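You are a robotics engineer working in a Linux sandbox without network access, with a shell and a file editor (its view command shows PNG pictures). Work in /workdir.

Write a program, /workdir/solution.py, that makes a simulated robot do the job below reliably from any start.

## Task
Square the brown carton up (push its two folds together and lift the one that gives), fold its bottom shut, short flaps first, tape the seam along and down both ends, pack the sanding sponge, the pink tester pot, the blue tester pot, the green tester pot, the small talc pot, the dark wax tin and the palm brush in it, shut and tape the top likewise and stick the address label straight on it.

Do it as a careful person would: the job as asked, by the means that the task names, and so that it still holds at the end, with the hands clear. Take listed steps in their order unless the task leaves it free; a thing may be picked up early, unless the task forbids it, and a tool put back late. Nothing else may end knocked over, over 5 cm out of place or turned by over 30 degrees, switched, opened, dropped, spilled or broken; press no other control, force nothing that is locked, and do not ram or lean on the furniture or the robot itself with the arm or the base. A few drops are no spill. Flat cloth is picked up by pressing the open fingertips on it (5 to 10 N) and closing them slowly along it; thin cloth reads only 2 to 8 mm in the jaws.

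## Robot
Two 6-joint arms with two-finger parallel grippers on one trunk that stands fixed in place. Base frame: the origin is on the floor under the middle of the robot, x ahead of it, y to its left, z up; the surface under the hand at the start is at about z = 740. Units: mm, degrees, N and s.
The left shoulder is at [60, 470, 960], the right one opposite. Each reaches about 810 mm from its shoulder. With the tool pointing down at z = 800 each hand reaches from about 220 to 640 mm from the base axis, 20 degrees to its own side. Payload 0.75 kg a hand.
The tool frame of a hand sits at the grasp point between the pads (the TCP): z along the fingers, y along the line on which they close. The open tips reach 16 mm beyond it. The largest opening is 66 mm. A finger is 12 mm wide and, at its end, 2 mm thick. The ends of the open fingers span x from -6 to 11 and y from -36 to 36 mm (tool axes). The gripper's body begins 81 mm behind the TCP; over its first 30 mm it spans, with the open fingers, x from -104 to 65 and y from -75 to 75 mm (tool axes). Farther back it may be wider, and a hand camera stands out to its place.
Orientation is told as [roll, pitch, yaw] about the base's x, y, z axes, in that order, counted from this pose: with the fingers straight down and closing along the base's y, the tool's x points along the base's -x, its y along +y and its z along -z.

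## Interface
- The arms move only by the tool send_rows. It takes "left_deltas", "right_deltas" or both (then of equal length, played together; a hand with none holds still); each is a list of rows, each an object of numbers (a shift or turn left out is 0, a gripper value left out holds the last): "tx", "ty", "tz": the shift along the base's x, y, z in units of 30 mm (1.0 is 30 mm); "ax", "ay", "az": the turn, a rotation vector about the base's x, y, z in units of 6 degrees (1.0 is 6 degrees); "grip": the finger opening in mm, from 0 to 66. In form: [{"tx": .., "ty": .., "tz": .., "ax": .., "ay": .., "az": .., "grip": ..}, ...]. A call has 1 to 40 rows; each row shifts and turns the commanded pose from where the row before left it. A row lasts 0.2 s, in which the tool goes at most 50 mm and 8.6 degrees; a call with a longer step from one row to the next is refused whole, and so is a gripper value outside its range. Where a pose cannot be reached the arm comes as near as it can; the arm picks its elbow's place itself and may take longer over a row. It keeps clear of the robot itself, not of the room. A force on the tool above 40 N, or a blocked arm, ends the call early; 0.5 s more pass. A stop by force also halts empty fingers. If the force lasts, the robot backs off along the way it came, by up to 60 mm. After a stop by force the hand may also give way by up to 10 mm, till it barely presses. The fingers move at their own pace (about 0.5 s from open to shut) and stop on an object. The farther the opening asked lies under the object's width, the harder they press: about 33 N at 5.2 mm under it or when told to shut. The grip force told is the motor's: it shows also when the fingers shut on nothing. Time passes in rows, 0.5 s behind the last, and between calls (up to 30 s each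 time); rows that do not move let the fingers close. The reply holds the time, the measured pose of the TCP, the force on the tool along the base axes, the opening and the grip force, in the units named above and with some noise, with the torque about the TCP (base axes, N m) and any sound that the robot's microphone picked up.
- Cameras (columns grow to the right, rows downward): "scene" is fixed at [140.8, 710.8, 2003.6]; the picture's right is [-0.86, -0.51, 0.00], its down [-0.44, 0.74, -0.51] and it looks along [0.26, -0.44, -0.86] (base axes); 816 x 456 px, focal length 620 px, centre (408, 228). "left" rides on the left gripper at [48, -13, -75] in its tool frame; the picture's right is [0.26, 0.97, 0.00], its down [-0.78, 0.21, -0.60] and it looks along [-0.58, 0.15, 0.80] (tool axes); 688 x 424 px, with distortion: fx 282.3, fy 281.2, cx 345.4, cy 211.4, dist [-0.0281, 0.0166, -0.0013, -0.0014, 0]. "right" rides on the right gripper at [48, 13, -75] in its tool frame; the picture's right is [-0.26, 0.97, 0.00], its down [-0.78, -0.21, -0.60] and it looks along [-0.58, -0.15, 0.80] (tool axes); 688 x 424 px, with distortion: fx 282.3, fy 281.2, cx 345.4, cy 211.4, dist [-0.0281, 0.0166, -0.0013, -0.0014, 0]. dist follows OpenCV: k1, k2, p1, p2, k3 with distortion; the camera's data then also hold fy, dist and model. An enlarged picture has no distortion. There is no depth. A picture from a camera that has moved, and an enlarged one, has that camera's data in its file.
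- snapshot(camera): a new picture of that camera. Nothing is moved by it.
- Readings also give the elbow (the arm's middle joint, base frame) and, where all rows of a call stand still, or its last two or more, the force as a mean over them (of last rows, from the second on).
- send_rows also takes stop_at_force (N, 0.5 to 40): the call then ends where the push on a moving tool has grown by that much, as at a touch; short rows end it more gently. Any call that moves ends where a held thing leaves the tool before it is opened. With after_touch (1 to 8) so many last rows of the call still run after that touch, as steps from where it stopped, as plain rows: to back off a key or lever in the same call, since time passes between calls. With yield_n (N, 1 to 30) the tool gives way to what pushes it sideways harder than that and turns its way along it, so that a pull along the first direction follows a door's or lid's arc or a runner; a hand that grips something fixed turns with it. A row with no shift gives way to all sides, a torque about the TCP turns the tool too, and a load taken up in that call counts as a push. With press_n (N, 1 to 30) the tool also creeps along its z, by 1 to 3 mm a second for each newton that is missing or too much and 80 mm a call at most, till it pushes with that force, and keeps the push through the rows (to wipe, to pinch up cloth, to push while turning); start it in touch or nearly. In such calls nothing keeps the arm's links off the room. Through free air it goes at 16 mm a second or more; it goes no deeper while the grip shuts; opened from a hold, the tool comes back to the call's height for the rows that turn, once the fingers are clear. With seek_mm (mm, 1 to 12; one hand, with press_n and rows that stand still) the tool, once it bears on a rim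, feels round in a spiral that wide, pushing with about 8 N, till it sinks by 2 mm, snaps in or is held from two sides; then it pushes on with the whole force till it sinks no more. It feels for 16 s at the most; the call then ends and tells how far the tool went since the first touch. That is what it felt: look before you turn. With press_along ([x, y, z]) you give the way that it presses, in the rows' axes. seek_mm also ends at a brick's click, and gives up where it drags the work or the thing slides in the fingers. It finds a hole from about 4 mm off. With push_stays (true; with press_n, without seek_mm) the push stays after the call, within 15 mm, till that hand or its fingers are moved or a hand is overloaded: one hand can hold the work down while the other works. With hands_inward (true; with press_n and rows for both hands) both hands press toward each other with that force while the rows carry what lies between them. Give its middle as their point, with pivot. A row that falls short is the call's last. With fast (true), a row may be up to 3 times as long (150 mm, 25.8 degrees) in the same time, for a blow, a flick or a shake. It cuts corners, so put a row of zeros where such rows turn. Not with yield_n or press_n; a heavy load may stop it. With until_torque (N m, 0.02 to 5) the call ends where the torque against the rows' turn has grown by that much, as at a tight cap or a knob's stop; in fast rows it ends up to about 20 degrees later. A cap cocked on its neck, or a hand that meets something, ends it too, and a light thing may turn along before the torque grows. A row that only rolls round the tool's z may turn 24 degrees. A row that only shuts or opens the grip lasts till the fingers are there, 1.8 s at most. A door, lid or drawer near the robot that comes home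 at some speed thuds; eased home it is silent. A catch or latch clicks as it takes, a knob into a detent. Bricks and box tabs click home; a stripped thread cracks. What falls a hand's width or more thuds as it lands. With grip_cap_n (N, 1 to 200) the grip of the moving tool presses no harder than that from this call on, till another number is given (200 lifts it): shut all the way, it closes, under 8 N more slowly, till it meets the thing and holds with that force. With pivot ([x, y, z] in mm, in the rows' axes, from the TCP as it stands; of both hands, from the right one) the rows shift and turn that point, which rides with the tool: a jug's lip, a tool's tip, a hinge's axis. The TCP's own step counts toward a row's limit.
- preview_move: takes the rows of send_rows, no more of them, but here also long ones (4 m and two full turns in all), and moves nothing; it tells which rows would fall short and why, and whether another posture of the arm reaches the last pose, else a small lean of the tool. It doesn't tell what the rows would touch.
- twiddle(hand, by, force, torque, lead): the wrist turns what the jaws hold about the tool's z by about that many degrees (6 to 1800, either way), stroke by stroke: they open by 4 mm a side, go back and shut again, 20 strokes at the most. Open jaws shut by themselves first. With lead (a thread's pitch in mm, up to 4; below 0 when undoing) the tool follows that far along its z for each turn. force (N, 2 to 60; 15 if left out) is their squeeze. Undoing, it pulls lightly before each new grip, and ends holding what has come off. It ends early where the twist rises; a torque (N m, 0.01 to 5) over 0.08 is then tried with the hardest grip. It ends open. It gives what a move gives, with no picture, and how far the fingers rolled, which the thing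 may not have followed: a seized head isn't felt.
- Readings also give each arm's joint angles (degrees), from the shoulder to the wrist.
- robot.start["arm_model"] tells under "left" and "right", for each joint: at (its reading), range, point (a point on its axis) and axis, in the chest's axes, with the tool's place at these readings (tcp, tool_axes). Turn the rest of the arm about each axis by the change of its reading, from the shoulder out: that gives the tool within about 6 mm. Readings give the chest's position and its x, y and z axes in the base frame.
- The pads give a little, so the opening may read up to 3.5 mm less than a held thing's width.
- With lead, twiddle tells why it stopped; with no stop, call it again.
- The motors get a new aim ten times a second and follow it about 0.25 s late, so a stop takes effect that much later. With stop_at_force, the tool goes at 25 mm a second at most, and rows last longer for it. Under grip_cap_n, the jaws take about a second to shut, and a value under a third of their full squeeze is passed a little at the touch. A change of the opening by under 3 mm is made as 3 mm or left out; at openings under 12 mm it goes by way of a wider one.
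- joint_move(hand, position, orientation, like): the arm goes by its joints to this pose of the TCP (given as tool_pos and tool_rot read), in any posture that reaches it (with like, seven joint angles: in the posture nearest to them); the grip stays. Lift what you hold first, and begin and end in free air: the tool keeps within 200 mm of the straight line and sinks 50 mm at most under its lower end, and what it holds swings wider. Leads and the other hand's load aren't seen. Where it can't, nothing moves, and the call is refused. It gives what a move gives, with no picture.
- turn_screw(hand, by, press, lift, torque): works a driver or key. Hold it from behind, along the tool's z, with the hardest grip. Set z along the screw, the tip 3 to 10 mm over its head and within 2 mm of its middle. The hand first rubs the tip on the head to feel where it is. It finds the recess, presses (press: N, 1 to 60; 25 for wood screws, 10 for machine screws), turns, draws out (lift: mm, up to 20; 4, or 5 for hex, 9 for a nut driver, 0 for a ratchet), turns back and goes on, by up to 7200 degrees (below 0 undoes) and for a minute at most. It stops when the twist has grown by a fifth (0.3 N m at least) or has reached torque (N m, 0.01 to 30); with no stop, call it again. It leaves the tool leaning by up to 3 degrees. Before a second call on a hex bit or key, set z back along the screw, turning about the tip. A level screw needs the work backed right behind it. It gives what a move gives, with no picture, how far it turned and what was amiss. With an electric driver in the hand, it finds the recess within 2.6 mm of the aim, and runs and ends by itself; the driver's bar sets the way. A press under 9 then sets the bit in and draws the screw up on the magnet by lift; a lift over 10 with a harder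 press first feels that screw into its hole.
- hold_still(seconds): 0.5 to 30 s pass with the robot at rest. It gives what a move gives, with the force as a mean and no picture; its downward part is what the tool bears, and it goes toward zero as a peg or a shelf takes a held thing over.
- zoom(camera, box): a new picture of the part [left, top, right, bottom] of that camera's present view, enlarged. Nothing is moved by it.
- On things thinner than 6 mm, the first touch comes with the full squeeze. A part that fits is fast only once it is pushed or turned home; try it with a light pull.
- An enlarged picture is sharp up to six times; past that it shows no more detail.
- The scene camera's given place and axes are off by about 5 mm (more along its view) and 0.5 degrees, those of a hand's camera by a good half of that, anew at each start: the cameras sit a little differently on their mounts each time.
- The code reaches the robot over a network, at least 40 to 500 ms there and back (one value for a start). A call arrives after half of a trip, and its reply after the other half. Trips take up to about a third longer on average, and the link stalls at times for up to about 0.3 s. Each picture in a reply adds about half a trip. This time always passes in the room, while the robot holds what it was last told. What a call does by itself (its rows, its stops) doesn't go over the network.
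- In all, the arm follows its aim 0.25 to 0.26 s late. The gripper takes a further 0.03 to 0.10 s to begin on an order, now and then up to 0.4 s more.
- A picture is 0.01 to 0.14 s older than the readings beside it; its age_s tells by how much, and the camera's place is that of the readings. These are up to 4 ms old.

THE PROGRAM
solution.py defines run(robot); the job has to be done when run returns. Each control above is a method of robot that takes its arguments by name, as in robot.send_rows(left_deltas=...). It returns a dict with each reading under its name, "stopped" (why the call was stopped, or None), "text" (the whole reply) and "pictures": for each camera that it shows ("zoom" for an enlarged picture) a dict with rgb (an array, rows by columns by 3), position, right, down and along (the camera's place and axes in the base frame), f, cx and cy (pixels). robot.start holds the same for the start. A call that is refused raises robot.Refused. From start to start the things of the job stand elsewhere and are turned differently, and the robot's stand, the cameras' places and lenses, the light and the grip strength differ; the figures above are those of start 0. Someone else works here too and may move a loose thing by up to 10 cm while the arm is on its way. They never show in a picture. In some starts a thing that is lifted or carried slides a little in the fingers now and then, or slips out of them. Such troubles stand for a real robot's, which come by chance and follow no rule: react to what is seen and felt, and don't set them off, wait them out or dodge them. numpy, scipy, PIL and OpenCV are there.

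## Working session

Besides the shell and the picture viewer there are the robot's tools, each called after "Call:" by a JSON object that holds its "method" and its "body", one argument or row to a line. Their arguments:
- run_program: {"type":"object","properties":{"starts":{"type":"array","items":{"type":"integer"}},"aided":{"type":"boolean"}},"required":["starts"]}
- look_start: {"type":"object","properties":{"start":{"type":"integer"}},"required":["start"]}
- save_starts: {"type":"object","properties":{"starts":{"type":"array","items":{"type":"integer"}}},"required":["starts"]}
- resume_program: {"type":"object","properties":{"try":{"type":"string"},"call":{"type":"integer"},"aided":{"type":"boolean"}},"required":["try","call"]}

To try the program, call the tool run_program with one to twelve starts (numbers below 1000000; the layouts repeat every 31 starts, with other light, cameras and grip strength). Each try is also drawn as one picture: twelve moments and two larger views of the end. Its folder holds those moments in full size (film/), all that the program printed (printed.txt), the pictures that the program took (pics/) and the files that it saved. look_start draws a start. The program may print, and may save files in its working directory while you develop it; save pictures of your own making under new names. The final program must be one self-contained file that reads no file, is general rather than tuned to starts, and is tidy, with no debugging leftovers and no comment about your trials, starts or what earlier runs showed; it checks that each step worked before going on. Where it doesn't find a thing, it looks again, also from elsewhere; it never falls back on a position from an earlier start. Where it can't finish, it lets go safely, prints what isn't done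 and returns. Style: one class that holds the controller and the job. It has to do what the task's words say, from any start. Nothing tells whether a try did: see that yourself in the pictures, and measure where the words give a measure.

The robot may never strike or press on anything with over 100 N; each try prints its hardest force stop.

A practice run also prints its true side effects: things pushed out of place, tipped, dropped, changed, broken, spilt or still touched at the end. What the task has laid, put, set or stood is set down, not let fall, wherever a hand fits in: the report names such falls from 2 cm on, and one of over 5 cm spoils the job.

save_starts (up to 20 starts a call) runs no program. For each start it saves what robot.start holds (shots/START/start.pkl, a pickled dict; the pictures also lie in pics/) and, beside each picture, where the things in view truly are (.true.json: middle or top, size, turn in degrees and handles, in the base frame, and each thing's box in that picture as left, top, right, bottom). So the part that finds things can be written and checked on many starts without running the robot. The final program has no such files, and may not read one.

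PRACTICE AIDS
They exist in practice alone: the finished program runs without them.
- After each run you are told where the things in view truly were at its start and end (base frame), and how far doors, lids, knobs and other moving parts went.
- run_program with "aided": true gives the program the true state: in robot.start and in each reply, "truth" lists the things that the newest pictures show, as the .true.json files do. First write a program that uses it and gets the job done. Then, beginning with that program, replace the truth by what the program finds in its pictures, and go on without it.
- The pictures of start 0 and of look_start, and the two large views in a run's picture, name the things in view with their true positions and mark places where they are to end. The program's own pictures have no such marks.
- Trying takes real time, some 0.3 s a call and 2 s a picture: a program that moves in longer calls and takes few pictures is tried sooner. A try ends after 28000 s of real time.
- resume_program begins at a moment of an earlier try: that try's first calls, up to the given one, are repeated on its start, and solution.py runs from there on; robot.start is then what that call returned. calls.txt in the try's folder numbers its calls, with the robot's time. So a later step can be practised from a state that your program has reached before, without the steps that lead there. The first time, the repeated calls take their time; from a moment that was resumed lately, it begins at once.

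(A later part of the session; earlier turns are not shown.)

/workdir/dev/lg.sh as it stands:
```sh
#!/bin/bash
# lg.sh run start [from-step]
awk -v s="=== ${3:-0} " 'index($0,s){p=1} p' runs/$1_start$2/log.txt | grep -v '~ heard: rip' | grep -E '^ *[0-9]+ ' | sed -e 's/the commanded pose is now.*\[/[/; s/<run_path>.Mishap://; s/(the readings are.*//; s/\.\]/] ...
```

```bash
cd /workdir; for s in 7 2 40 50; do echo "#### $s"; dev/lg.sh 086 $s | head -70; done
```

```text
#### 7
 0 === 0 find the things: call 0 real 0 cpu 0
 0 rough Carton(rim=array([356.7, 116.7, 740 ]), yaw=-80.0, skew=2.0, folds=array([0., 0., 0., 0]))
 76 gains [94.3 100 105.9] [100.6 100 100.7] [98.1 100 105.1]
 76 cal [360.7 121.4 -93.5] off [-4.6 4.2] L [-0.5 -0.1 0.1 -0.4 1.5 1.3] R [-0.3 -0.6 0.5 3.4 -1.8 2.3] 64321503023575347373355
 76 tape gun [555 -214] 2 sc 0.97 err [6 2] 2.0
 76 label [473 -303] 2 sc 0.49 err [6 3] -90.0
 76 leaflet [591 357] 0 sc 0.43
 76 sanding sponge [527 410] -84 sc 1.07 err [-4 1] -87.0
 76 pink tester pot [347 470] 0 sc 0.67 err [-3 1] 
 76 blue tester pot [233 504] 0 sc 0.65 err [-4 -2] 
 76 green tester pot [371 382] 0 sc 0.75 err [-3 -0] 
 76 small talc pot [467 566] 0 sc 0.62 err [-3 1] 
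 76 dark wax tin [349 582] 0 sc 0.71 err [-5 -4] 
 76 palm brush [253 390] 0 sc 0.74 err [-3 -2] 
 76 === 1 square the carton up: call 38 real 101 cpu 10
 91 green tester pot [373 382] 0 sc 0.83 err [-1 -0] 
 100 green tester pot l [370 383 874] err [-2 1 -1] F [1 0 -7] gap 42.6
 100 relocate green tester pot [372.6 382.2 784 ] [422.1 449.2 784 ] 37.87
 116 approach v1 [361 121] -93 sk 2 sh 0.42 | [361 121 747] yaw -94 N+ tilt 0 th 2 
 123 dragged l [428 287 751] err [3 -1 -8] F [-7 3 7] gap 0.0 r [427 -9 756] err [2 3 -3] F [-10 -9 7] gap 0.0
 129 find v2 [408 133] -89 sk 2 sh 0.60 | [409 133 747] yaw -90 N+ tilt 0 th 2 
 132 approach v3 [408 133] -89 sk 3 sh 0.41 | [409 133 747] yaw -90 N+ tilt 0 th 2 
 139 dragged l [428 288 750] err [3 -1 -9] F [-9 2 5] gap 0.0 r [430 -10 756] err [5 2 -3] F [-9 -10 6] gap 0.0
 143 find v4 [427 136] -90 sk 3 sh 0.59 | [427 135 747] yaw -90 N+ tilt 0 th 2 
 143 --- push: call 79
 151 approach v5 [428 136] -90 sk 2 sh 0.47 | [427 135 747] yaw -91 N+ tilt 0 th 2 
 157 down l [395 360 741] err [-2 0 1] F [-4 1 10] gap 0.0 r [401 -83 745] err [4 4 5] F [-4 -3 6] gap 0.0
 160 touch l [402 347 742] err [5 2 2] F [-1 7 3] gap 0.0 r [403 -73 743] err [6 -2 3] F [-4 -13 2] gap 0.0
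 164 22 l [403 348 741] err [6 3 1] F [-2 23 2] gap 0.0 r [406 -69 777] err [9 -1 7] F [-0 -23 -5] gap 0.0
 166 20 l [403 346 742] err [6 1 2] F [-2 18 -2] gap 0.0 r [407 -57 812] err [10 4 14] F [1 -18 0] gap 0.0
 197 find v6 [422 117] -88 sk 86 sh 0.55 | [422 115 829] yaw -89 N+ tilt 0 th 87 
 197 === 2 stand it bottom up: call 100 real 238 cpu 14
 197 tilt 44 [330 46.2 936.5] 20
 203 approach v7 [423 116] -88 sk 86 sh 0.51 | [422 115 828] yaw -89 N+ tilt 0 th 87 
 209 pinched l [318 233 834] err [1 -2 -0] F [-2 5 4] gap 2.4 r [326 -7 835] err [1 1 1] F [-2 -3 3] gap 2.6
 228 find v8 [324 48] -89 sk 89 [-5 -6 -0 1] sh 0.50 | [322 46 881] yaw -89 V- tilt 0 th 88 lb-6 rb-6
 228 === 3 crease the bottom's short flaps: call 119 real 284 cpu 15
 233 approach v9 [326 47] -89 sk 88 [-5 -7 0 1] sh 0.32 | [322 46 881] yaw -89 V- tilt 0 th 88 lb-6 rb-6
 239 pinched l [321 172 983] err [-0 -0 0] F [-0 1 5] gap 2.4 r [328 -76 984] err [1 1 2] F [-5 -9 0] gap 2.6
 262 find v10 [366 48] -86 sk 86 [13 13 -0 -0] sh 0.42 | [363 46 881] yaw -86 V- tilt 0 th 85 lb12 rb11
 262 === 4 shut and tape the bottom: call 138 real 325 cpu 16
 268 approach v11 [365 45] -85 sk 85 [11 13 -1 -0] sh 0.42 | [363 46 881] yaw -86 V- tilt 0 th 85 lb12 rb11
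 305 tucked l [360 132 881] err [0 -6 3] F [-2 -1 2] gap 40.0 r [370 -38 884] err [-3 6 6] F [-2 -0 1] gap 39.6
 314 find v12 [365 46] -85 sk 89 [92 90 -2 -0] sh 0.31 | [363 45 881] yaw -86 V- tilt 0 th 88 lb92 rb90
 314 taping spot 40 357 35 -25 -2.39
 314 taping spot 34 365 50 -25 8.44
 314 taping spot 28 357 58 -25 20.21
 314 slant 0 18.3
 325 approach v13 [369 48] -85 sk 88 [95 82 -4 2] sh 0.30 | [363 45 881] yaw -86 V- tilt 0 th 88 lb92 rb90
 331 pinched l [448 98 969] err [2 -0 0] F [-8 6 0] gap 2.6 r [285 -19 983] err [-0 1 -0] F [8 15 2] gap 2.4
 363 >> shut p64 [359 61 881] yaw -23 V- tilt 0 th 88 fb90 bb90 lb92 rb91
 363 shut l [318 80 940] err [2 3 1] F [-0 1 23] gap 27.8 r [380 -12 1014] err [1 1 -6] F [2 2 -3] gap 0.0
 367 find v14 [361 63] -23 sk 88 [90 88 91 90] sh 0.44 | [359 61 881] yaw -24 V- tilt 0 th 88 fb90 bb90 lb92 rb91
 367 --- gun: call 178
 374 tape gun [557 -214] 3 sc 0.27 err [8 2] 2.0
 382 gun r [384 -186 747] err [4 3 3] F [-3 -2 10] gap 21.8
 392 gauge [1.5 -0.1 2.6 -0.1 -19.9 0.1] [0.3 0.2 0 ]
 392 gauged roller [164 65 -35] err [1 2 2] g21.8/25 TRUE 167,-42 lean 11/10 yt 65,20 box [-1 -3] p72
 400 press roller [117 2 -60] err [-5 2 -8] g23.6/24 TRUE 134,-60 lean 10/4 yt -0,-1 box [-1 -4] p73
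 402 !! limit right [44.7 46.8 17 12.5 75.8 -22.8] ['seal', 'tape', 'tape_far_end', 'move']
 406 !! limit right [46.8 42.5 17 10.9 79.6 -20.1] ['persist', 'seal', 'tape', 'tape_far_end']
 406 ~ heard: snap
 407 !! limit right [46.8 42.5 17 10.9 79.6 -20.1] ['persist', 'seal', 'tape', 'tape_far_end']
 408 above roller [105 -14 11] err [8 1 -5] g21.8/25 TRUE 102,12 lean 3/4 yt -2,0 box [-1 -4] p74
 408 !! limit right [46.8 42.7 17 10.9 79.4 -20.1] ['seal', 'tape', 'tape_far_end', 'move']
 411 !! limit right [47.6 43.7 17 10.2 78.2 -19.7] ['seal', 'tape', 'tape_far_end', 'move']
 414 50 roller [59 19 9] err [9 14 -3] g21.8/24 TRUE 54,12 lean 10/11 yt -35,-8 box [-1 -4] p75
 432 !! limit right [95.1 52.8 17 -54.6 81.9 1.5] ['seal', 'tape', 'tape_seam', 'move']
 432 ~ heard: snap, rip
 436 !! limit right [100.6 55.9 17 -60.6 84.9 4.2] ['seal', 'tape', 'tape_near_end', 'move']
#### 2
 0 === 0 find the things: call 0 real 0 cpu 0
 0 rough Carton(rim=array([373.3, -83.3, 740 ]), yaw=-70.0, skew=2.0, folds=array([0., 0., 0., 0]))
 92 gains [100.3 100 101.4] [101.8 100 97.3] [100.5 100 100.8]
 92 cal [365.7 -79 -78.2] off [4.2 5.3] L [1.2 0.3 0.1 -4.3 -1.8 0.8] R [-1.2 -1 0.7 4.6 -2.1 1 ] 25023343033333262574342
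 92 tape gun [511 -415] 2 sc 0.96 err [4 1] 2.0
 92 label [456 -502] -2 sc 0.49 err [0 4] -91.0
 92 leaflet [556 136] 0 sc 0.41
 92 sanding sponge [459 219] -90 sc 1.01 err [-2 0] -90.0
 92 pink tester pot [495 323] 0 sc 0.54 err [-2 2] 
 92 blue tester pot [393 393] 0 sc 0.62 err [-1 -1] 
 92 green tester pot [325 231] 0 sc 0.69 err [-0 -1] 
 92 small talc pot [271 347] 0 sc 0.61 err [-0 -1] 
 92 dark wax tin [245 207] 0 sc 0.65 err [2 -3] 
 92 palm brush [399 319] 0 sc 0.61 err [1 2] 
 92 === 1 square the carton up: call 39 real 116 cpu 10
 106 sanding sponge [459 219] -90 sc 0.99 err [-2 0] -90.0
 114 sanding sponge l [458 242 853] err [-2 -1 -3] F [0 0 -6] gap 37.3
 114 relocate sanding sponge [459.2 218.6 765 ] [475 429.6 765 ] 33.02
 129 approach v1 [367 -78] -78 sk 2 sh 0.34 | [366 -79 747] yaw -78 N+ tilt 0 th 2 
 139 dragged l [410 107 749] err [5 -1 -10] F [-8 5 7] gap 0.0 r [411 -193 758] err [5 -1 -1] F [-7 -6 8] gap 0.0
 147 find v2 [407 -45] -90 sk 2 sh 0.51 | [407 -47 747] yaw -90 N+ tilt 0 th 2 
 147 --- push: call 66
 156 approach v3 [408 -47] -90 sk 2 sh 0.39 | [407 -47 747] yaw -90 N+ tilt 0 th 2 
 164 down l [379 177 739] err [2 -2 -1] F [-4 3 4] gap 0.0 r [378 -267 744] err [1 1 4] F [0 -1 6] gap 0.0
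 167 touch l [383 169 739] err [6 5 -1] F [-2 12 4] gap 0.0 r [381 -254 748] err [4 -2 8] F [-4 -11 4] gap 0.0
 171 22 l [384 168 740] err [6 4 -0] F [-5 27 1] gap 0.0 r [388 -250 783] err [11 -0 13] F [-3 -24 -4] gap 0.0
 174 20 l [384 167 740] err [6 3 -0] F [-2 24 2] gap 0.0 r [387 -239 815] err [10 2 17] F [-1 -20 0] gap 0.0
 205 find v4 [399 -66] -87 sk 86 sh 0.37 | [399 -66 829] yaw -87 N+ tilt 0 th 86 
 205 === 2 stand it bottom up: call 87 real 264 cpu 13
 205 tilt 52 [370 0 936.5] 1.11
 215 approach v5 [399 -67] -86 sk 86 sh 0.34 | [399 -66 829] yaw -87 N+ tilt 0 th 86 
 225 pinched l [294 48 835] err [2 -2 0] F [-2 1 3] gap 2.8 r [308 -192 837] err [3 0 2] F [2 6 -0] gap 3.0
 225 !! limit left [30.5 48.2 39.5 46.4 126.6 37.6] ['persist', 'persist', 'stand', 'move']
 225 !! limit right [30.5 48.2 39.5 46.4 126.6 37.6] ['persist', 'persist', 'stand', 'move']
 231 !! limit left [30.5 48.2 39.5 46.4 126.6 37.6] ['work', 'persist', 'persist', 'stand']
 231 !! limit right [30.5 48.2 39.5 46.4 126.6 37.6] ['work', 'persist', 'persist', 'stand']
 231 !! short left row 1 (row 1: joint 5 at its end (1 is at the shoulder); short by 5.0 mm and 3.0 degrees) ['work', 'persist', 'persist', 'stand']
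 231 !! short right row 1 (row 1: joint 5 at its end (1 is at the shoulder); short by 7.0 mm and 3.0 degrees) ['work', 'persist', 'persist', 'stand']
 247 find v6 [374 -3] -91 sk 90 [-6 -3 3 -1] sh 0.35 | [374 -2 881] yaw -91 V- tilt 0 th 89 bb23 lb-6
 247 === 3 crease the bottom's short flaps: call 108 real 321 cpu 14
 256 approach v7 [373 -2] -91 sk 90 [-5 -1 2 25] sh 0.31 | [374 -2 881] yaw -91 V- tilt 0 th 89 bb23 lb-6
 263 pinched l [380 124 982] err [2 1 -1] F [6 -8 1] gap 2.5 r [370 -126 983] err [-1 1 0] F [4 8 1] gap 2.8
 289 find v8 [386 41] -100 sk 99 [-3 1 1 24] sh 0.50 | [388 41 881] yaw -99 V- tilt 0 th 98 bb24 lb-3
 301 !! limit left [35 56.3 17 31.3 90.2 119.8] ['persist', 'crease_short_flaps', 'bend_long_flaps_out', 'move']
 307 !! limit left [36.2 49.9 17 31.1 95 124.1] ['persist', 'crease_short_flaps', 'bend_long_flaps_out', 'move']
 309 !! limit left [36.3 45.3 20 31.4 98.9 126.6] ['find_carton', 'tour', 'swing', 'glide']
 316 find v9 [377 4] -91 sk 98 [-3 1 -4 -11] sh 0.03 | [490 -94 1053] yaw -20 N+ tilt 40 th 75 fb-34 bb-3 lb-3
 325 find v10 [617 -111] -134 sk 98 [2 1 -7 -4] sh 0.03 | [445 -68 1016] yaw -58 V- tilt 42 th 70 fb-34 bb-3 lb-3
 337 find v11 [462 -91] -2 sk 98 [-37 1 -4 -4] sh 0.03 | [429 -136 1025] yaw -38 N+ tilt 24 th 65 fb-32 bb-3 lb-3
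 337 >> trouble p64 [430 -137 1024] yaw -38 N+ tilt 24 th 64 fb-32 bb-3 lb-3
 337 !! LET GO the carton is not to be seen ['crease_short_flaps', 'bend_long_flaps_out', 'find_carton']
 347 find v12 [444 -94] -84 sk 100 [8 2 9 1] sh 0.04 | [502 -105 1048] yaw -21 N+ tilt 39 th 62 fb-33 bb-3 lb-3
 357 find v13 [553 -179] -93 sk 98 [-3 1 3 -5] sh 0.02 | [446 -78 1012] yaw -58 V- tilt 42 th 62 fb-34 bb-3 lb-3
 369 find v14 [527 -179] -172 sk 99 [-8 -2 4 -4] sh 0.01 | [431 -137 1024] yaw -38 N+ tilt 24 th 63 fb-32 bb-3 lb-3
 369 >> trouble p80 [432 -139 1023] yaw -38 N+ tilt 24 th 61 fb-32 bb-3 lb-3
 369 !! LET GO the carton is not to be seen ['find_carton']
 383 find v15 [440 -92] -82 sk 98 [10 1 -1 -1] sh 0.03 | [503 -105 1046] yaw -21 N+ tilt 39 th 63 fb-32 bb-3 lb-3
 393 find v16 [621 -138] -144 sk 99 [3 0 -2 -0] sh 0.02 | [448 -78 1009] yaw -59 V- tilt 42 th 63 fb-34 bb-3 lb-3
 406 find v17 [507 -173] -54 sk 99 [3 0 -3 -3] sh 0.01 | [430 -137 1025] yaw -38 N+ tilt 24 th 64 fb-32 bb-3 lb-3
 406 >> trouble p96 [432 -139 1024] yaw -39 N+ tilt 24 th 62 fb-32 bb-3 lb-3
 406 !! LET GO the carton is not to be seen ['find_carton']
 419 find v18 [479 -44] -100 sk 100 [-10 1 -4 -10] sh 0.02 | [502 -104 1046] yaw -22 N+ tilt 39 th 63 fb-32 bb-3 lb-3
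 429 find v19 [638 -171] -141 sk 97 [-4 0 7 0] sh 0.04 | [448 -76 1010] yaw -59 V- tilt 42 th 63 fb-34 bb-3 lb-3
 442 find v20 [516 -168] -170 sk 99 [-2 -14 -2 0] sh 0.01 | [433 -138 1025] yaw -39 N+ tilt 24 th 64 fb-32 bb-3 lb-3
 442 >> trouble p112 [435 -141 1023] yaw -39 N+ tilt 24 th 62 fb-32 bb-3 lb-3
 442 !! LET GO the carton is not to be seen ['find_carton']
 455 find v21 [437 -23] -101 sk 98 [-2 0 0 0] sh 0.01 | [503 -103 1047] yaw -22 N+ tilt 39 th 63 fb-32 bb-3 lb-3
 465 find v22 [619 -138] -144 sk 99 [2 1 -4 -4] sh 0.01 | [448 -78 1008] yaw -60 V- tilt 42 th 63 fb-33 bb-3 lb-3
 478 find v23 [437 -129] -21 sk 104 [-0 -0 0 6] sh 0.02 | [432 -138 1024] yaw -40 N+ tilt 24 th 64 fb-32 bb-3 lb-3
 478 >> trouble p128 [434 -141 1022] yaw -40 N+ tilt 24 th 62 fb-32 bb-3 lb-3
#### 40
 0 === 0 find the things: call 0 real 0 cpu 0
 0 rough Carton(rim=array([440 , -116.7, 740 ]), yaw=-90.0, skew=2.0, folds=array([0., 0., 0., 0]))
 77 gains [102.4 100 97.7] [102.4 100 98.3] [100 100 99.1]
 77 cal [421.5 63 -86.9] off [-9.6 6.7] L [1.1 0.2 0.1 -4.5 2.3 -0.2] R [0.5 -0.5 0 0.4 1.7 1.2] 40040203014445454245465
 77 tape gun [597 -264] 2 sc 0.99 err [4 1] 2.0
 77 label [514 -366] 3 sc 0.57 err [5 -3] -87.0
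 77 leaflet [634 338] -4 sc 0.49
 77 sanding sponge [417 383] 72 sc 1.04 err [-0 -0] 69.0
 77 pink tester pot [321 347] 0 sc 0.75 err [-1 1] 
 77 blue tester pot [423 483] 0 sc 0.71 err [-2 -1] 
 77 green tester pot [319 561] 0 sc 0.77 err [-2 -3] 
 77 small talc pot [505 525] 0 sc 0.72 err [-2 -0] 
 77 dark wax tin [293 419] 0 sc 0.88 err [1 -1] 
 77 palm brush [259 283] 0 sc 0.64 err [-1 -1] 
 77 === 1 square the carton up: call 38 real 99 cpu 10
 91 sanding sponge [417 385] 72 sc 0.99 err [-0 2] 69.0
 99 sanding sponge l [426 410 856] err [1 2 0] F [0 -1 -5] gap 36.9
 99 relocate sanding sponge [417.4 385.3 765 ] [416.9 388.3 765 ] 37.69
 113 palm brush [259 285] 0 sc 0.83 err [-1 1] 
 121 palm brush l [259 284 865] err [-1 -1 -1] F [0 0 -6] gap 36.4
 121 relocate palm brush [259.4 285.3 775 ] [392.9 580.3 775 ] 38.46
 133 --- push: call 69
 138 approach v1 [423 63] -87 sk 2 sh 0.43 | [422 63 747] yaw -87 N+ tilt 0 th 2 
 143 down l [380 284 741] err [1 -1 1] F [0 1 4] gap 0.0 r [405 -162 745] err [1 -1 5] F [1 2 6] gap 0.0
 146 touch l [386 272 740] err [6 2 0] F [-1 8 2] gap 0.0 r [408 -149 747] err [5 -4 7] F [-5 -12 1] gap 0.0
 150 22 l [387 272 741] err [7 2 1] F [-5 24 1] gap 0.0 r [413 -142 785] err [11 1 15] F [1 -22 -4] gap 0.0
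 152 20 l [388 271 742] err [7 1 2] F [-1 19 -1] gap 0.0 r [413 -132 815] err [11 3 17] F [2 -18 0] gap 0.0
 182 find v2 [416 45] -83 sk 88 sh 0.37 | [415 45 829] yaw -83 N+ tilt 0 th 88 
 182 === 2 stand it bottom up: call 89 real 218 cpu 12
 182 tilt 52 [350 20 936.5] 9.53
 190 approach v3 [416 45] -83 sk 87 sh 0.33 | [415 45 829] yaw -83 N+ tilt 0 th 88 
 196 pinched l [301 154 834] err [0 0 -1] F [-1 1 6] gap 2.4 r [329 -86 835] err [-1 3 1] F [3 5 0] gap 2.5
 202 !! stopped stopped in row 1 (left hand): the force on the tool passed its limit at 40 N 
 217 find v4 [347 64] -107 sk 92 [-2 -5 -3 -6] sh 0.11 | [401 95 881] yaw -49 V- tilt 0 th 85 bb21 rb-7
 224 find v5 [400 93] -49 sk 85 [-3 -3 3 21] sh 0.28 | [401 95 881] yaw -49 V- tilt 0 th 85 bb21 rb-7
 224 === 3 crease the bottom's short flaps: call 116 real 285 cpu 15
 224 !! limit right [48.7 50.4 17 35.9 104.1 109.4] ['free_short_flaps', 'bend_long_flaps_out', 'swing', 'glide']
 233 !! limit right [48.7 51.6 17 35.7 103.1 108.7] ['crease_short_flaps', 'free_short_flaps', 'bend_long_flaps_out', 'move']
 235 !! limit right [48.7 56.3 17 35.2 99.3 105.9] ['persist', 'crease_short_flaps', 'free_short_flaps', 'bend_long_flaps_out']
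 236 !! limit right [48.7 56.3 17 35.2 99.3 105.9] ['persist', 'crease_short_flaps', 'free_short_flaps', 'bend_long_flaps_out']
 242 !! limit right [49.3 48.5 17 36 105.3 111 ] ['crease_short_flaps', 'free_short_flaps', 'bend_long_flaps_out', 'move']
 242 !! short right row 7 (row 7: the arm is stretched; short by 4.0 mm and 0.0 degrees) ['crease_short_flaps', 'free_short_flaps', 'bend_long_flaps_out', 'move']
 244 !! limit right [49.3 46.4 17 36.4 107 112.3] ['crease_short_flaps', 'free_short_flaps', 'bend_long_flaps_out', 'move']
 251 find v6 [437 145] -48 sk 83 [-0 -6 4 20] sh 0.42 | [439 144 881] yaw -48 V- tilt 0 th 80 bb20 rb-7
 251 !! limit right [44.5 51.1 17 8.6 91.3 5.8] ['carry_by_short_flaps', 'approach', 'swing', 'glide']
 251 !! short right row 13 (row 13: the arm is stretched; short by 7.0 mm and 1.0 degrees) ['carry_by_short_flaps', 'approach', 'swing', 'glide']
 258 approach v7 [439 141] -47 sk 81 [-1 -9 4 21] sh 0.41 | [441 139 881] yaw -47 V- tilt 0 th 80 bb20 rb-8
 258 !! limit right [45.1 51.9 17 7.5 90.5 5.9] ['persist', 'crease_short_flaps', 'carry_by_short_flaps', 'move']
 260 !! limit right [48.3 56 17 0.7 86.8 6.7] ['persist', 'persist', 'crease_short_flaps', 'carry_by_short_flaps']
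 261 !! limit right [48.3 56 17 0.7 86.8 6.7] ['persist', 'persist', 'crease_short_flaps', 'carry_by_short_flaps']
 263 pinched l [353 237 982] err [-1 0 -1] F [-4 4 2] gap 5.2 r [464 32 958] err [-22 19 -5] F [5 4 13] gap 5.2
 263 !! limit right [48.3 55.9 17 0.7 86.9 6.7] ['persist', 'crease_short_flaps', 'carry_by_short_flaps', 'move']
 291 find v8 [456 -8] -111 sk 84 [13 10 -14 1] sh 0.06 | [469 -19 898] yaw -104 V- tilt 15 th 94 bb21 rb-7
 298 find v9 [468 -16] -107 sk 86 [9 -1 1 5] sh 0.08 | [469 -19 898] yaw -104 V- tilt 15 th 94 bb21 rb-7
 307 find v10 [482 -11] -25 sk 91 [2 10 0 14] sh 0.07 | [469 -19 898] yaw -104 V- tilt 15 th 94 bb21 rb-7
 307 >> trouble p64 [469 -19 898] yaw -104 V- tilt 15 th 94 bb21 rb-7
 307 !! LET GO the carton is not to be seen ['crease_short_flaps', 'find_carton']
 315 find v11 [435 -27] -104 sk 83 [4 8 0 0] sh 0.03 | [469 -19 898] yaw -104 V- tilt 15 th 94 bb21 rb-7
 321 find v12 [467 -15] -106 sk 86 [11 -1 1 9] sh 0.10 | [469 -19 898] yaw -104 V- tilt 15 th 94 bb21 rb-7
 332 find v13 [468 -8] 2 sk 91 [1 15 -12 -3] sh 0.09 | [469 -19 898] yaw -104 V- tilt 15 th 94 bb21 rb-7
 332 >> trouble p80 [469 -19 898] yaw -104 V- tilt 15 th 94 bb21 rb-7
 332 !! LET GO the carton is not to be seen ['find_carton']
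 342 find v14 [427 -16] -95 sk 83 [5 -2 0 -7] sh 0.11 | [469 -19 898] yaw -104 V- tilt 15 th 94 bb21 rb-7
 349 find v15 [466 1] -110 sk 85 [18 -0 1 4] sh 0.08 | [469 -19 898] yaw -104 V- tilt 15 th 94 bb21 rb-7
 360 find v16 [487 -44] -4 sk 88 [1 17 -7 -17] sh 0.07 | [469 -19 898] yaw -104 V- tilt 15 th 94 bb21 rb-7
 360 >> trouble p96 [469 -19 898] yaw -104 V- tilt 15 th 94 bb21 rb-7
 360 !! LET GO the carton is not to be seen ['find_carton']
 370 find v17 [462 -13] -104 sk 85 [10 -6 1 -2] sh 0.06 | [469 -19 898] yaw -104 V- tilt 15 th 94 bb21 rb-7
 377 find v18 [469 -1] -112 sk 85 [18 -0 1 4] sh 0.09 | [469 -19 898] yaw -104 V- tilt 15 th 94 rb-7
 388 find v19 [485 -10] -29 sk 89 [1 9 1 10] sh 0.07 | [469 -19 898] yaw -104 V- tilt 15 th 94 bb21 rb-7
#### 50
 0 === 0 find the things: call 0 real 0 cpu 0
 0 rough Carton(rim=array([306.7, 16.7, 740 ]), yaw=-80.0, skew=2.0, folds=array([0., 0., 0., 0]))
 74 gains [96.2 100 103.5] [100.3 100 102.4] [99.1 100 104.5]
 74 cal [297.4 0.1 -73.9] off [-4.2 0.2] L [-0.3 -0.1 0.1 0.6 1.7 0.2] R [0.1 0.5 -1 0.9 1.6 2.7] 43020312013422024213424
 74 tape gun [503 -317] 3 sc 0.97 err [3 2] 2.0
 74 label [399 -410] -6 sc 0.48 err [2 2] -95.0
 74 leaflet [543 250] 0 sc 0.57
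 74 sanding sponge [482 249] 84 sc 0.98 err [2 -2] -97.0
 74 pink tester pot [218 267] 0 sc 0.64 err [-1 -1] 
 74 blue tester pot [302 403] 0 sc 0.76 err [-2 -3] 
 74 green tester pot [202 -179] 0 sc 0.37 err [-335 -115] 
 89 green tester pot [202 -179] 0 sc 0.37 err [-335 -115] 
 89 small talc pot [216 361] 0 sc 0.63 err [-2 0] 
 89 dark wax tin [318 301] 0 sc 0.81 err [-1 -4] 
 89 palm brush [406 349] 0 sc 0.69 err [-0 -1] 
 89 === 1 square the carton up: call 45 real 130 cpu 11
 95 sanding sponge [480 247] 84 sc 0.96 err [-0 -4] -97.0
 103 sanding sponge l [476 223 853] err [-2 0 -3] F [2 -0 -5] gap 37.4
 103 relocate sanding sponge [480.5 246.6 765 ] [403 465.6 765 ] 38.85
 124 !! short left row 2 (row 2: the arm would meet the robot's body; short by 15.0 mm and 0.0 degrees) ['square_up', 'relocate', 'pick', 'move']
 125 green tester pot [142 -239] 0 sc -0.00 err [-395 -175] 
 132 green tester pot [188 -131] 0 sc 0.32 err [-349 -67] 
 142 green tester pot [188 -131] 0 sc 0.31 err [-349 -67] 
 152 !! short left row 2 (row 2: the arm would meet the robot's body; short by 12.0 mm and 0.0 degrees) ['square_up', 'relocate', 'pick', 'move']
 153 green tester pot [202 -179] 0 sc 0.00 err [-335 -115] 
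 162 green tester pot [188 -133] 0 sc 0.31 err [-349 -69] 
 173 green tester pot [188 -133] 0 sc 0.32 err [-349 -69] 
 179 !! short left row 2 (row 2: the arm would meet the robot's body; short by 15.0 mm and 0.0 degrees) ['square_up', 'relocate', 'pick', 'move']
 180 green tester pot [198 -169] 0 sc 0.00 err [-339 -105] 
 180 !! short left row 1 (row 1: the arm would meet the robot's body; short by 22.0 mm and 0.0 degrees) ['square_up', 'relocate', 'pick', 'move']
 181 !! short left row 1 (row 1: the arm would meet the robot's body; short by 11.0 mm and 0.0 degrees) ['square_up', 'relocate', 'pick', 'move']
 185 !! limit left [64.7 62.4 18.9 38 94.7 -80.8] ['relocate', 'pick', 'shift', 'move']
 187 green tester pot l [193 -119 901] err [-3 8 -20] F [2 -6 2] gap 0.0
 196 green tester pot [190 -137] 0 sc 0.31 err [-347 -73] 
 207 green tester pot [190 -137] 0 sc 0.32 err [-347 -73] 
 207 >> trouble p53 [298 0 747] yaw -74 N+ tilt 0 th 2 
 207 !! LET GO the green tester pot is not in the hand ['square_up', 'relocate', 'pick', 'check_held']
 216 find v1 [297 -1] -74 sk 2 sh 0.33 | [298 -0 747] yaw -74 N+ tilt 0 th 2 
 216 >> trouble p57 [298 -0 747] yaw -74 N+ tilt 0 th 2 
 216 !! LET GO the green tester pot is out of reach ['square_up', 'relocate', 'pick']
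 222 find v2 [297 -1] -74 sk 2 sh 0.34 | [298 -0 747] yaw -74 N+ tilt 0 th 2 
 222 >> trouble p61 [298 -0 747] yaw -74 N+ tilt 0 th 2 
 222 !! LET GO the green tester pot is out of reach ['square_up', 'relocate', 'pick']
 228 find v3 [297 0] -74 sk 2 sh 0.34 | [298 -0 747] yaw -74 N+ tilt 0 th 2 
 228 >> trouble p65 [298 -0 747] yaw -74 N+ tilt 0 th 2 
 228 !! LET GO the green tester pot is out of reach ['square_up', 'relocate', 'pick']
 235 find v4 [298 -1] -74 sk 2 sh 0.35 | [298 -0 747] yaw -74 N+ tilt 0 th 2 
 235 >> trouble p69 [298 -0 747] yaw -74 N+ tilt 0 th 2 
 235 !! LET GO the green tester pot is out of reach ['square_up', 'relocate', 'pick']
 243 END real 319.42
```

```bash
cd /workdir; cat src/o_plan.py src/n_look.py src/u_job.py
```

```text
    # ---- Choosing places ----

    def flat_spot(self):
        """Where the flat carton's middle is to lie for squaring up."""
        x, roll = min(np.clip(self.carton.rim[0], 425, 440), self.leaflet.place[0] - 150), self.blocks["roll"][0]
        return np.array([x, roll[1] + max(282, 248 + np.sqrt(max(76**2 - (roll[0] - x + 38) ** 2, 0))), LYING])

    def work_spot(self, height):
        """Where both hands get at the standing carton."""
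        return np.array([max(370, self.bench[0, 0] + 95), max(20, self.blocks["roll"][0][1] + 205), height])

    def plan_taping(self, height):
        """Chooses the most slanting grip on the gun that leaves the arm its reach; gives the carton's place and yaw for it."""
        for self.gun_slant in (40, 34, 28):
            worth, *spot = self.taping_spot(height)
            if worth > 10:
                break
        return spot

    def taping_spot(self, height):
        """The place and yaw beside the gun, with their worth, at which the arms best get round the carton and can then turn it over."""
        grasp, drooped = on_gun(self.gun.place, about_z(self.gun.yaw), gun_grip(self.gun_slant)), gun_grip(self.gun_slant + 3)
        taking = [arm_balls("right", postures("right", pose)[0]) for pose in (grasp, shifted(grasp, 62 * EZ - 12 * EX))]
        things = [self.blocks[name] for name in ("gun", "feeder", "sill", "leaflet")]
        rounds = [(self.blocks["roll"][0], 54)] + [part for name, found in self.goods.items() for part in discs(name, found)]
        edge = np.array([(a, b, 0) for a in np.linspace(-1, 1, 7) for b in np.linspace(-1, 1, 5) if max(abs(a), abs(b)) == 1]) * [*CORNER, 0]
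        carried = [gun_balls(drooped)]

        def worth(x, y, yaw):
            top, (u, v) = np.array([x, y, height]), level_axes(yaw)
            block, outline = upright_block(top, yaw, *CORNER, height), at_height(top, TABLE + 10) + edge @ about_z(yaw).T
            room = min(x - self.bench[0, 0] - 80, *(block_distance(outline, thing).min() for thing in things),
                       *(block_distance(at_height(middle, TABLE + 10)[None], block)[0] - radius for middle, radius in rounds))
            least = min(room - 12, *((block_distance(centres, block) - radii).min() for centres, radii in taking))
            if least < -15:
                return least - 100
            for along, up, lean in ((150, -50, 4), (120, 25, 4), (-138, -14, 60), (-136, -60, 54)):
                q = postures("right", on_gun(top + along * u + up * EZ, gun_axes(-u, lean), drooped))[0]
                centres, radii = arm_balls("right", q, carried)
                clear = min((block_distance(centres, self.blocks[name]) - radii).min() for name in ("deck", "sill", "back", "feeder"))
                least = min(least, 1.5 * (q[2] - 38), margin(q), 6 * (clear - 2))
            for pose in ((top - 45 * u, tilted(-u, v, 20, 0, 1)), (top + 60 * v + 10 * u, tilted(-u, v, 20, 35, 1))):
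                least = min(least, 1.5 * (postures("left", pose)[0][2] - 38))
            if height == INVERTED:
                pinch = corner_pinch(top - 74.5 * EZ, yaw - bearing(CORNER), 0, 25)["left"]
                least = min(least, 3 * (168 - postures("left", pinch)[0][3] % 360))
            return least

        good = sorted(product(range(335, 531, 15), range(-160, 111, 15), range(-55, -14, 5)), key=lambda spot: -worth(*spot))[:5]
        x, y, yaw = max((np.add(spot, by) for spot in good for by in product((-7, 0, 7), (-7, 0, 7), (-2, 0, 2))), key=lambda spot: worth(*spot))
        self.dev_log('taping spot', self.gun_slant, x, y, yaw, worth(x, y, yaw))
        return worth(x, y, yaw), np.array([x, y, height]), float(yaw)

    def room_at(self, points, name):
        """How far points lie from the goods other than the named one."""
        others = [part for other, found in self.goods.items() if other != name for part in discs(other, found)]
        return np.min([np.full(len(points), 99.0)] + [np.linalg.norm((points - middle)[:, :2], axis=1) - radius for middle, radius in others], axis=0)

    def out_of_the_way(self, points):
        """How far points lie outside the room that the carton will take, and within the left hand's reach."""
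        points, (rim, yaw, skew, _) = points * [1, 1, 0] + TABLE * EZ, self.carton
        away = [np.linalg.norm(points - self.work_spot(TABLE), axis=1) - 165, 660 - np.linalg.norm((points - SHOULDER["left"])[:, :2], axis=1)]
        if skew < 45:
            spot = self.flat_spot()
            away += [block_distance(points, upright_block(rim + (spot - rim) * share, yaw + (-90 - yaw) * share, 205, 141, 900)) - 12 * share
                     for share in (0, 0.5, 1)]
            away.append(np.linalg.norm(points - spot - [-30, 235, 0], axis=1) - 28)
        return np.min(away, axis=0)

    # ---- Looking ----

    def shoot(self, camera, middle=None, half=330.0):
        """A picture by a hand's camera or the scene camera, the latter enlarged to the part around a middle."""
        if middle is None:
            reply = self.robot.snapshot(camera=camera)
        else:
            whole = self.overview.view
            size = np.array(whole.rgb.shape[1::-1])
            part = size * min(2 * half * whole.f / norm(middle - whole.eye) / size[1], 1)
            corner = np.clip(project(whole, middle) - part / 2, 0, size - part)
            reply = self.robot.zoom(camera=camera, box=[int(k) for k in (*corner, *(corner + part))])
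        return self.shot_in(reply, camera)

    def shot_in(self, reply, camera):
        view = balanced(view_of(reply["pictures"]["zoom" if "zoom" in reply["pictures"] else camera]), self.gains[camera])
        if camera == "scene":
            return Shot(camera, view, None)
        angles = self.read_angles(camera, reply)
        return Shot(camera, blot_fingers(view, *forward(camera, angles), self.gap(camera)), angles)

    def view(self, camera, *part):
        return corrected(self.shoot(camera, *part), self.errors[camera])

    def park(self, *hands):
        self.swing({hand: (np.array([280.0, -SIDE[hand] * 620, 1090.0]), axes(leaning(EX, 15), -EX)) for hand in hands}, dict.fromkeys(hands, 66))

    def viewpoints(self, hand, target, count, near=0, far=260, border=None, sides=(135, 180, 225)):
        """Poses, on a hand's side of a border, from which its camera sees the target: one that leaves the scene camera its view, and others unlike it."""
        eyes = [np.array([x, -SIDE[hand] * y, z]) for x in (270, 340, 410) for y in range(-50, 701, 60) for z in (1030, 1120)]
        poses, angles, aside, ray = [], [], [], unit(self.overview.view.eye - target)
        for pose in (viewing(hand, eye, target, heading(side)) for eye in eyes if near <= norm((eye - target)[:2]) < far for side in sides):
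            q = postures(hand, pose)[0]
            centres, radii = arm_balls(hand, q)
            apart = border is None or (SIDE[hand] * (border - centres[:, 1]) - radii).min() > 10
            if q[4] > 30 and apart and self.ease(hand, [pose], 0, ("goods",) if border is None else ("goods", "arm")) > 30:
                poses.append(pose)
                angles.append(q)
                aside.append(np.linalg.norm(np.cross(centres - target, ray), axis=1).min())
        if not poses:
            return []
        angles = np.array(angles)
        chosen, weighted = [np.argmax(np.minimum(aside, 200) - np.abs(angles[:, 3:6:2]).sum(axis=1))], angles * [2, 2, 1, 1, 1, 0.5]
        while len(chosen) < count:
            chosen.append(np.argmax(np.linalg.norm(weighted[:, None] - weighted[chosen], axis=2).min(axis=1)))
        order = min(permutations(chosen), key=lambda order: np.abs(np.diff([self.goal[hand], *angles[list(order)]], axis=0)).max(axis=1).sum())
        return [poses[k] for k in order]

    def tour(self, **viewpoints):
        """Pictures by the hands' cameras from their viewpoints."""
        shots = []
        for k in range(max(map(len, viewpoints.values()))):
            poses = {hand: own[k] for hand, own in viewpoints.items() if k < len(own)}
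            self.swing(poses, dict.fromkeys(poses, 66))
            shots += [self.shoot(hand) for hand in poses]
        return shots

    def views_of(self, shots):
        return [corrected(shot, self.errors[shot.camera]) for shot in shots]

    def expect(self, carton=None, **changes):
        """Notes how the carton stands now."""
        self.carton = (carton or self.carton)._replace(**changes)
        self.blocks["carton"] = block_round(solids_of(self.carton), about_z(self.carton.yaw))

    def without_gun(self, views):
        """The views with the lying gun, whose roll is as brown as card, blacked out."""
        return [blotted(view, gun_solids(self.gun.place, about_z(self.gun.yaw))) for view in views]

    def find_carton(self, *otherwise, hands=HANDS):
        """Measures the carton, which is as expected or else differs from that in one of the given ways."""
        guesses = [self.carton] + [self.carton._replace(**changes) for changes in otherwise]
        for count, radius, turns in ((1, 120, (-12, 0, 12)), (2, 240, range(-45, 46, 15)), (3, 240, range(-75, 91, 15))):
            rim = self.carton.rim
            shots = self.tour(**{hand: self.viewpoints(hand, rim, count, 220, 380, rim[1] if len(hands) > 1 else None) for hand in hands})
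            whole = self.views_of(shots + [self.shoot("scene", rim, radius + 170)])
            views = self.without_gun(whole)
            fits = [fit_carton(views, seek_carton(views, guess, radius, turns)) for guess in guesses]
            carton, share = fits[likeliest(views, [carton for carton, _ in fits])]
            self.dev_carton('find', views, guesses, carton, share)
            if share > 0.3 - 0.03 * count:
                self.expect(carton)
                return whole
        raise Mishap("the carton is not to be seen")

    def approach(self, way, opening):
        """Brings the hands to way(rim, yaw) beside the carton, and anew if that is moved meanwhile; gives its rim and yaw."""
        for _ in range(3):
            before, poses = self.carton, way(*self.carton[:2])
            self.swing(poses, dict.fromkeys(poses, opening))
            views = self.without_gun([self.view(hand) for hand in poses] + [self.view("scene", before.rim, 280)])
            (seen, share), (same, _) = (fit_carton(views, guess) for guess in (seek_carton(views, before, 120), before))
            self.dev_carton('approach', views, [before], seen, share)
            seen = (same, seen)[likeliest(views, [same, seen])]
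            if norm(seen.rim - before.rim) < 15:
                return before[:2]
            self.expect(seen)
            self.find_carton()
            if norm(self.carton.rim - before.rim) < 8:
                poses = way(*self.carton[:2])
                self.swing(poses, dict.fromkeys(poses, opening))
                return self.carton[:2]
        raise Mishap("the carton does not stay in its place")

    def search(self, what, spot, least, hand, middle, views=()):
        """What spot(views) finds with a high enough score, looking from more and more places."""
        found = None
        for count in (0, 3, 5) if views else (2, 3, 5):
            if count:
                views = [*views, *self.views_of(self.tour(**{hand: self.viewpoints(hand, middle, count, 0, 200 + 30 * count)})), self.view("scene", middle)]
            before, found = found, spot(views)
            self.dev_found(what, found)
            if found.score > least * (0.6 if before and norm(found.place - before.place) < 8 else 1):
                return found
        raise Mishap(f"the {what} is not to be seen")

    # ---- Finding the things ----

    def look_round(self):
        """Pictures of the flat carton by both hands, and of what lies to either side of it."""
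        middle, round_about = self.carton.rim, range(0, 360, 45)
        beside, among = middle + [60, -370, 50], middle + [0, 360, 0]
        self.park("right")
        shots = [self.shoot("scene", middle, 480)]
        shots += self.tour(left=self.viewpoints("left", middle, 6, 0, 300, middle[1] - 140, round_about),
                           right=self.viewpoints("right", beside, 4, 0, 220, middle[1] - 140))
        self.swing({"left": self.viewpoints("left", among, 1, 0, 260, middle[1] + 200)[0]})
        shots.append(self.shoot("scene", middle, 480))
        shots += self.tour(left=self.viewpoints("left", among, 4, 0, 260, middle[1] + 140),
                           right=self.viewpoints("right", middle, 6, 0, 300, middle[1] + 140, round_about))
        self.park(*HANDS)
        return shots + [self.shoot("scene", middle, 480)]

    def balance_colours(self, shots):
        """Takes each camera's colour cast out of these pictures of the flat carton, and out of all later ones."""
        gains = {camera: colour_gains([shot.view for shot in shots if shot.camera == camera], solids_of(self.carton)) for camera in self.gains}
        self.gains = {camera: self.gains[camera] * gains[camera] for camera in gains}
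        self.dev_log('gains', *(100 * k for k in self.gains.values()))
        return [shot._replace(view=balanced(shot.view, gains[shot.camera])) for shot in shots]

    def calibrate(self, shots):
        """Finds the errors of joints and cameras from pictures of the flat carton; tells whether they agree."""
        carton = seek_carton(self.views_of(shots), self.carton, 120, (-10, -5, 0, 5, 10))

        def errors(values):
            return dict(zip(("scene", *HANDS), np.split(values[3:], [6, 18])))

        def lying(values):
            return carton._replace(rim=at_height(values, LYING), yaw=values[2])

        def stage(values):
            solids = solids_of(lying(values))
            return [Sight(corrected(shot, errors(values)[shot.camera]), solids, brownness) for shot in shots]

        arm = [2.0] * 3 + [0.3] * 3 + [1.0, 0.6, 0.7, 3.0, 2.0, 2.0]
        values, shares = fit(stage, [*carton.rim[:2], carton.yaw] + [0] * 30, [15, 15, 3] + [5] * 3 + [0.5] * 3 + arm * 2,
                             (60, 50, 40, 30, 20, 12, 6, 3, 3))
        self.dev_calibration(shots, values, shares)
        self.expect(lying(values))
        if any(sum(share > 0.2 for shot, share in zip(shots, shares) if shot.camera == hand) < 4 for hand in HANDS):
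            return False
        for hand in HANDS:
            self.goal[hand] = self.goal[hand] + errors(values)[hand][6:] - self.errors[hand][6:]
        self.errors = errors(values)
        return True

    def find_gun(self, middle, views=()):
        self.note_gun(self.search("tape gun", lambda views: spot_gun(views, middle, 260), 0.5, "right", middle, views))

    def note_gun(self, gun):
        self.gun = gun
        self.blocks["roll"] = upright_block(gun.place + about_z(gun.yaw) @ GUN_ROLL, gun.yaw, 50, 50, 797)
        self.blocks["gun"] = upright_block(gun.place + about_z(gun.yaw) @ [-135, 15, 0], gun.yaw, 160, 28, 790)

    def find_label(self, middle, views=()):
        self.label = self.search("label", lambda views: spot_label(views, at_height(middle, LABEL_HEIGHT), 170), 0.25, "right", middle, views)
        self.blocks["feeder"] = upright_block(self.label.place + 25 * heading(self.label.yaw), self.label.yaw, 65, 60, LABEL_HEIGHT)

    def may_hold_goods(self, points):
        """Tells of points whether they lie in this job's part of the bench and beside the carton."""
        beside = block_distance(at_height((0, 0), self.blocks["carton"][0][2]) + points.reshape(-1, 3) * [1, 1, 0], self.blocks["carton"]) > 0
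        return beside.reshape(points.shape[:-1]) & np.all((points[..., :2] > self.bench[0]) & (points[..., :2] < self.bench[1]), axis=-1)

    def find_good(self, name, views=(), anywhere=False):
        """Looks for one of the goods near its last place and then all over the bench."""
        least = 0.85 if GOODS[name].hue is None else 0.5 if GOODS[name].banded else 0.4

        def spot(views):
            near = None if anywhere else spot_good(name, views, self.goods[name].place, 160, self.may_hold_goods)
            return near if near and near.score > least else spot_good(name, views, np.mean(self.bench, axis=0), 380, self.may_hold_goods)

        middle = at_height(self.bench[1] - [190, 230], TABLE) if anywhere else self.goods[name].place
        self.goods[name] = self.search(name, spot, least, "left", middle, views)

    def survey(self):
        """Finds the carton, the gun, the label, the leaflet behind them and the goods."""
        views = self.views_of([self.shot_in(self.robot.start, camera) for camera in self.errors])
        self.expect(self.carton or seek_carton(views, Carton(np.array([390.0, 0.0, LYING]), -90.0, 2.0, np.zeros(4)), 200, range(-30, 41, 10)))
        self.dev_log('rough', self.carton)
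        shots = self.balance_colours(self.look_round())
        if not self.calibrate(shots):
            raise Mishap("the flat carton is not to be seen")
        views = self.views_of(shots)
        self.find_gun(self.carton.rim + 290 * heading(self.carton.yaw), views)
        self.gun_home, roll = self.gun, self.blocks["roll"][0]
        above = [view for view in views if norm((view.eye - roll - [30, -150, 0])[:2]) < 270]
        self.find_label(roll + [30, -150, 75], above)
        among = roll + [-50, 640, 0]
        self.leaflet = self.search("leaflet", lambda views: spot_leaflet(views, roll + [140, 540, 0], 100), 0.25, "left", among, views)
        foot, slope = self.leaflet.place, about_z(self.leaflet.yaw) @ about_y(27)
        self.bench = np.array([[roll[0] - 248, roll[1] + 50], [foot[0] + 25, roll[1] + 820]])
        self.blocks["leaflet"] = (foot + slope @ [100, 290, 150], slope, np.array([100, 500, 150.0]))
        self.blocks["sill"] = upright_block(roll + 427 * EX, 0, 200, 1200, 815)
        self.blocks["back"] = upright_block(roll + 517 * EX, 0, 200, 1200, 2000)
        for name in GOODS:
            self.find_good(name, views, anywhere=True)

    # ---- The job ----

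    def unburden(self):
        """Reckons with empty hands from here on."""
        self.set_down = self.gun_hold = None
        self.lever["right"], self.load["right"] = np.zeros(3), None
        self.carried = {hand: [] for hand in HANDS}
        if self.gun:
            self.note_gun(self.gun)

    def let_go(self):
        """Sets down what the hands hold, opens them and draws them back."""
        for hand in HANDS:
            self.goal[hand], self.force[hand] = self.angles(hand), np.zeros(3)
        for ease_off in (*[lambda: self.set_down and self.set_down()] * 4, self.unburden,
                         lambda: self.grip(**{hand: min(self.gap(hand) + 24, 66) for hand in HANDS}),
                         lambda: self.move({hand: backed(self.planned(hand), 45) for hand in HANDS}, step=10),
                         lambda: self.shift(**{hand: max(1040 - self.planned(hand)[0][2], 0) * EZ for hand in HANDS})):
            with suppress(Mishap, self.robot.Refused):
                ease_off()

    def persist(self, step):
        """Tries a step a few times; tells whether it came off."""
        self.doubts = []
        for attempt in range(5):
            try:
                if attempt and self.bench is not None:
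                    self.find_carton({"folds": np.zeros(4)}, *self.doubts)
                step()
                return True
            except (Mishap, self.robot.Refused) as mishap:
                print("Trouble:", mishap)
                self.dev_see('trouble')
                self.let_go()
        return False

    def work(self):
        steps = [("find the things", self.survey), ("square the carton up", self.square_up), ("stand it bottom up", self.stand),
                 ("crease the bottom's short flaps", self.crease_short_flaps), ("shut and tape the bottom", self.seal),
                 ("turn the carton over", self.turn_over), ("spread the top's flaps", self.spread_flaps),
                 *((f"pack the {name}", partial(self.pack, name)) for name in GOODS), ("make room for the flaps", self.gather),
                 ("shut and tape the top", self.seal), ("stick the label on", self.stick_label), ("put the gun back", self.put_gun_back)]
        for number, (_, step) in enumerate(steps):
            if self.dev_skip(number, _): continue
            if not self.persist(step):
                print("Not done:", "; ".join(what for what, _ in steps[number:]))
                break
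        with suppress(Mishap, self.robot.Refused):
            self.park(*HANDS)


def run(robot):
    CartonPacker(robot).work()
```

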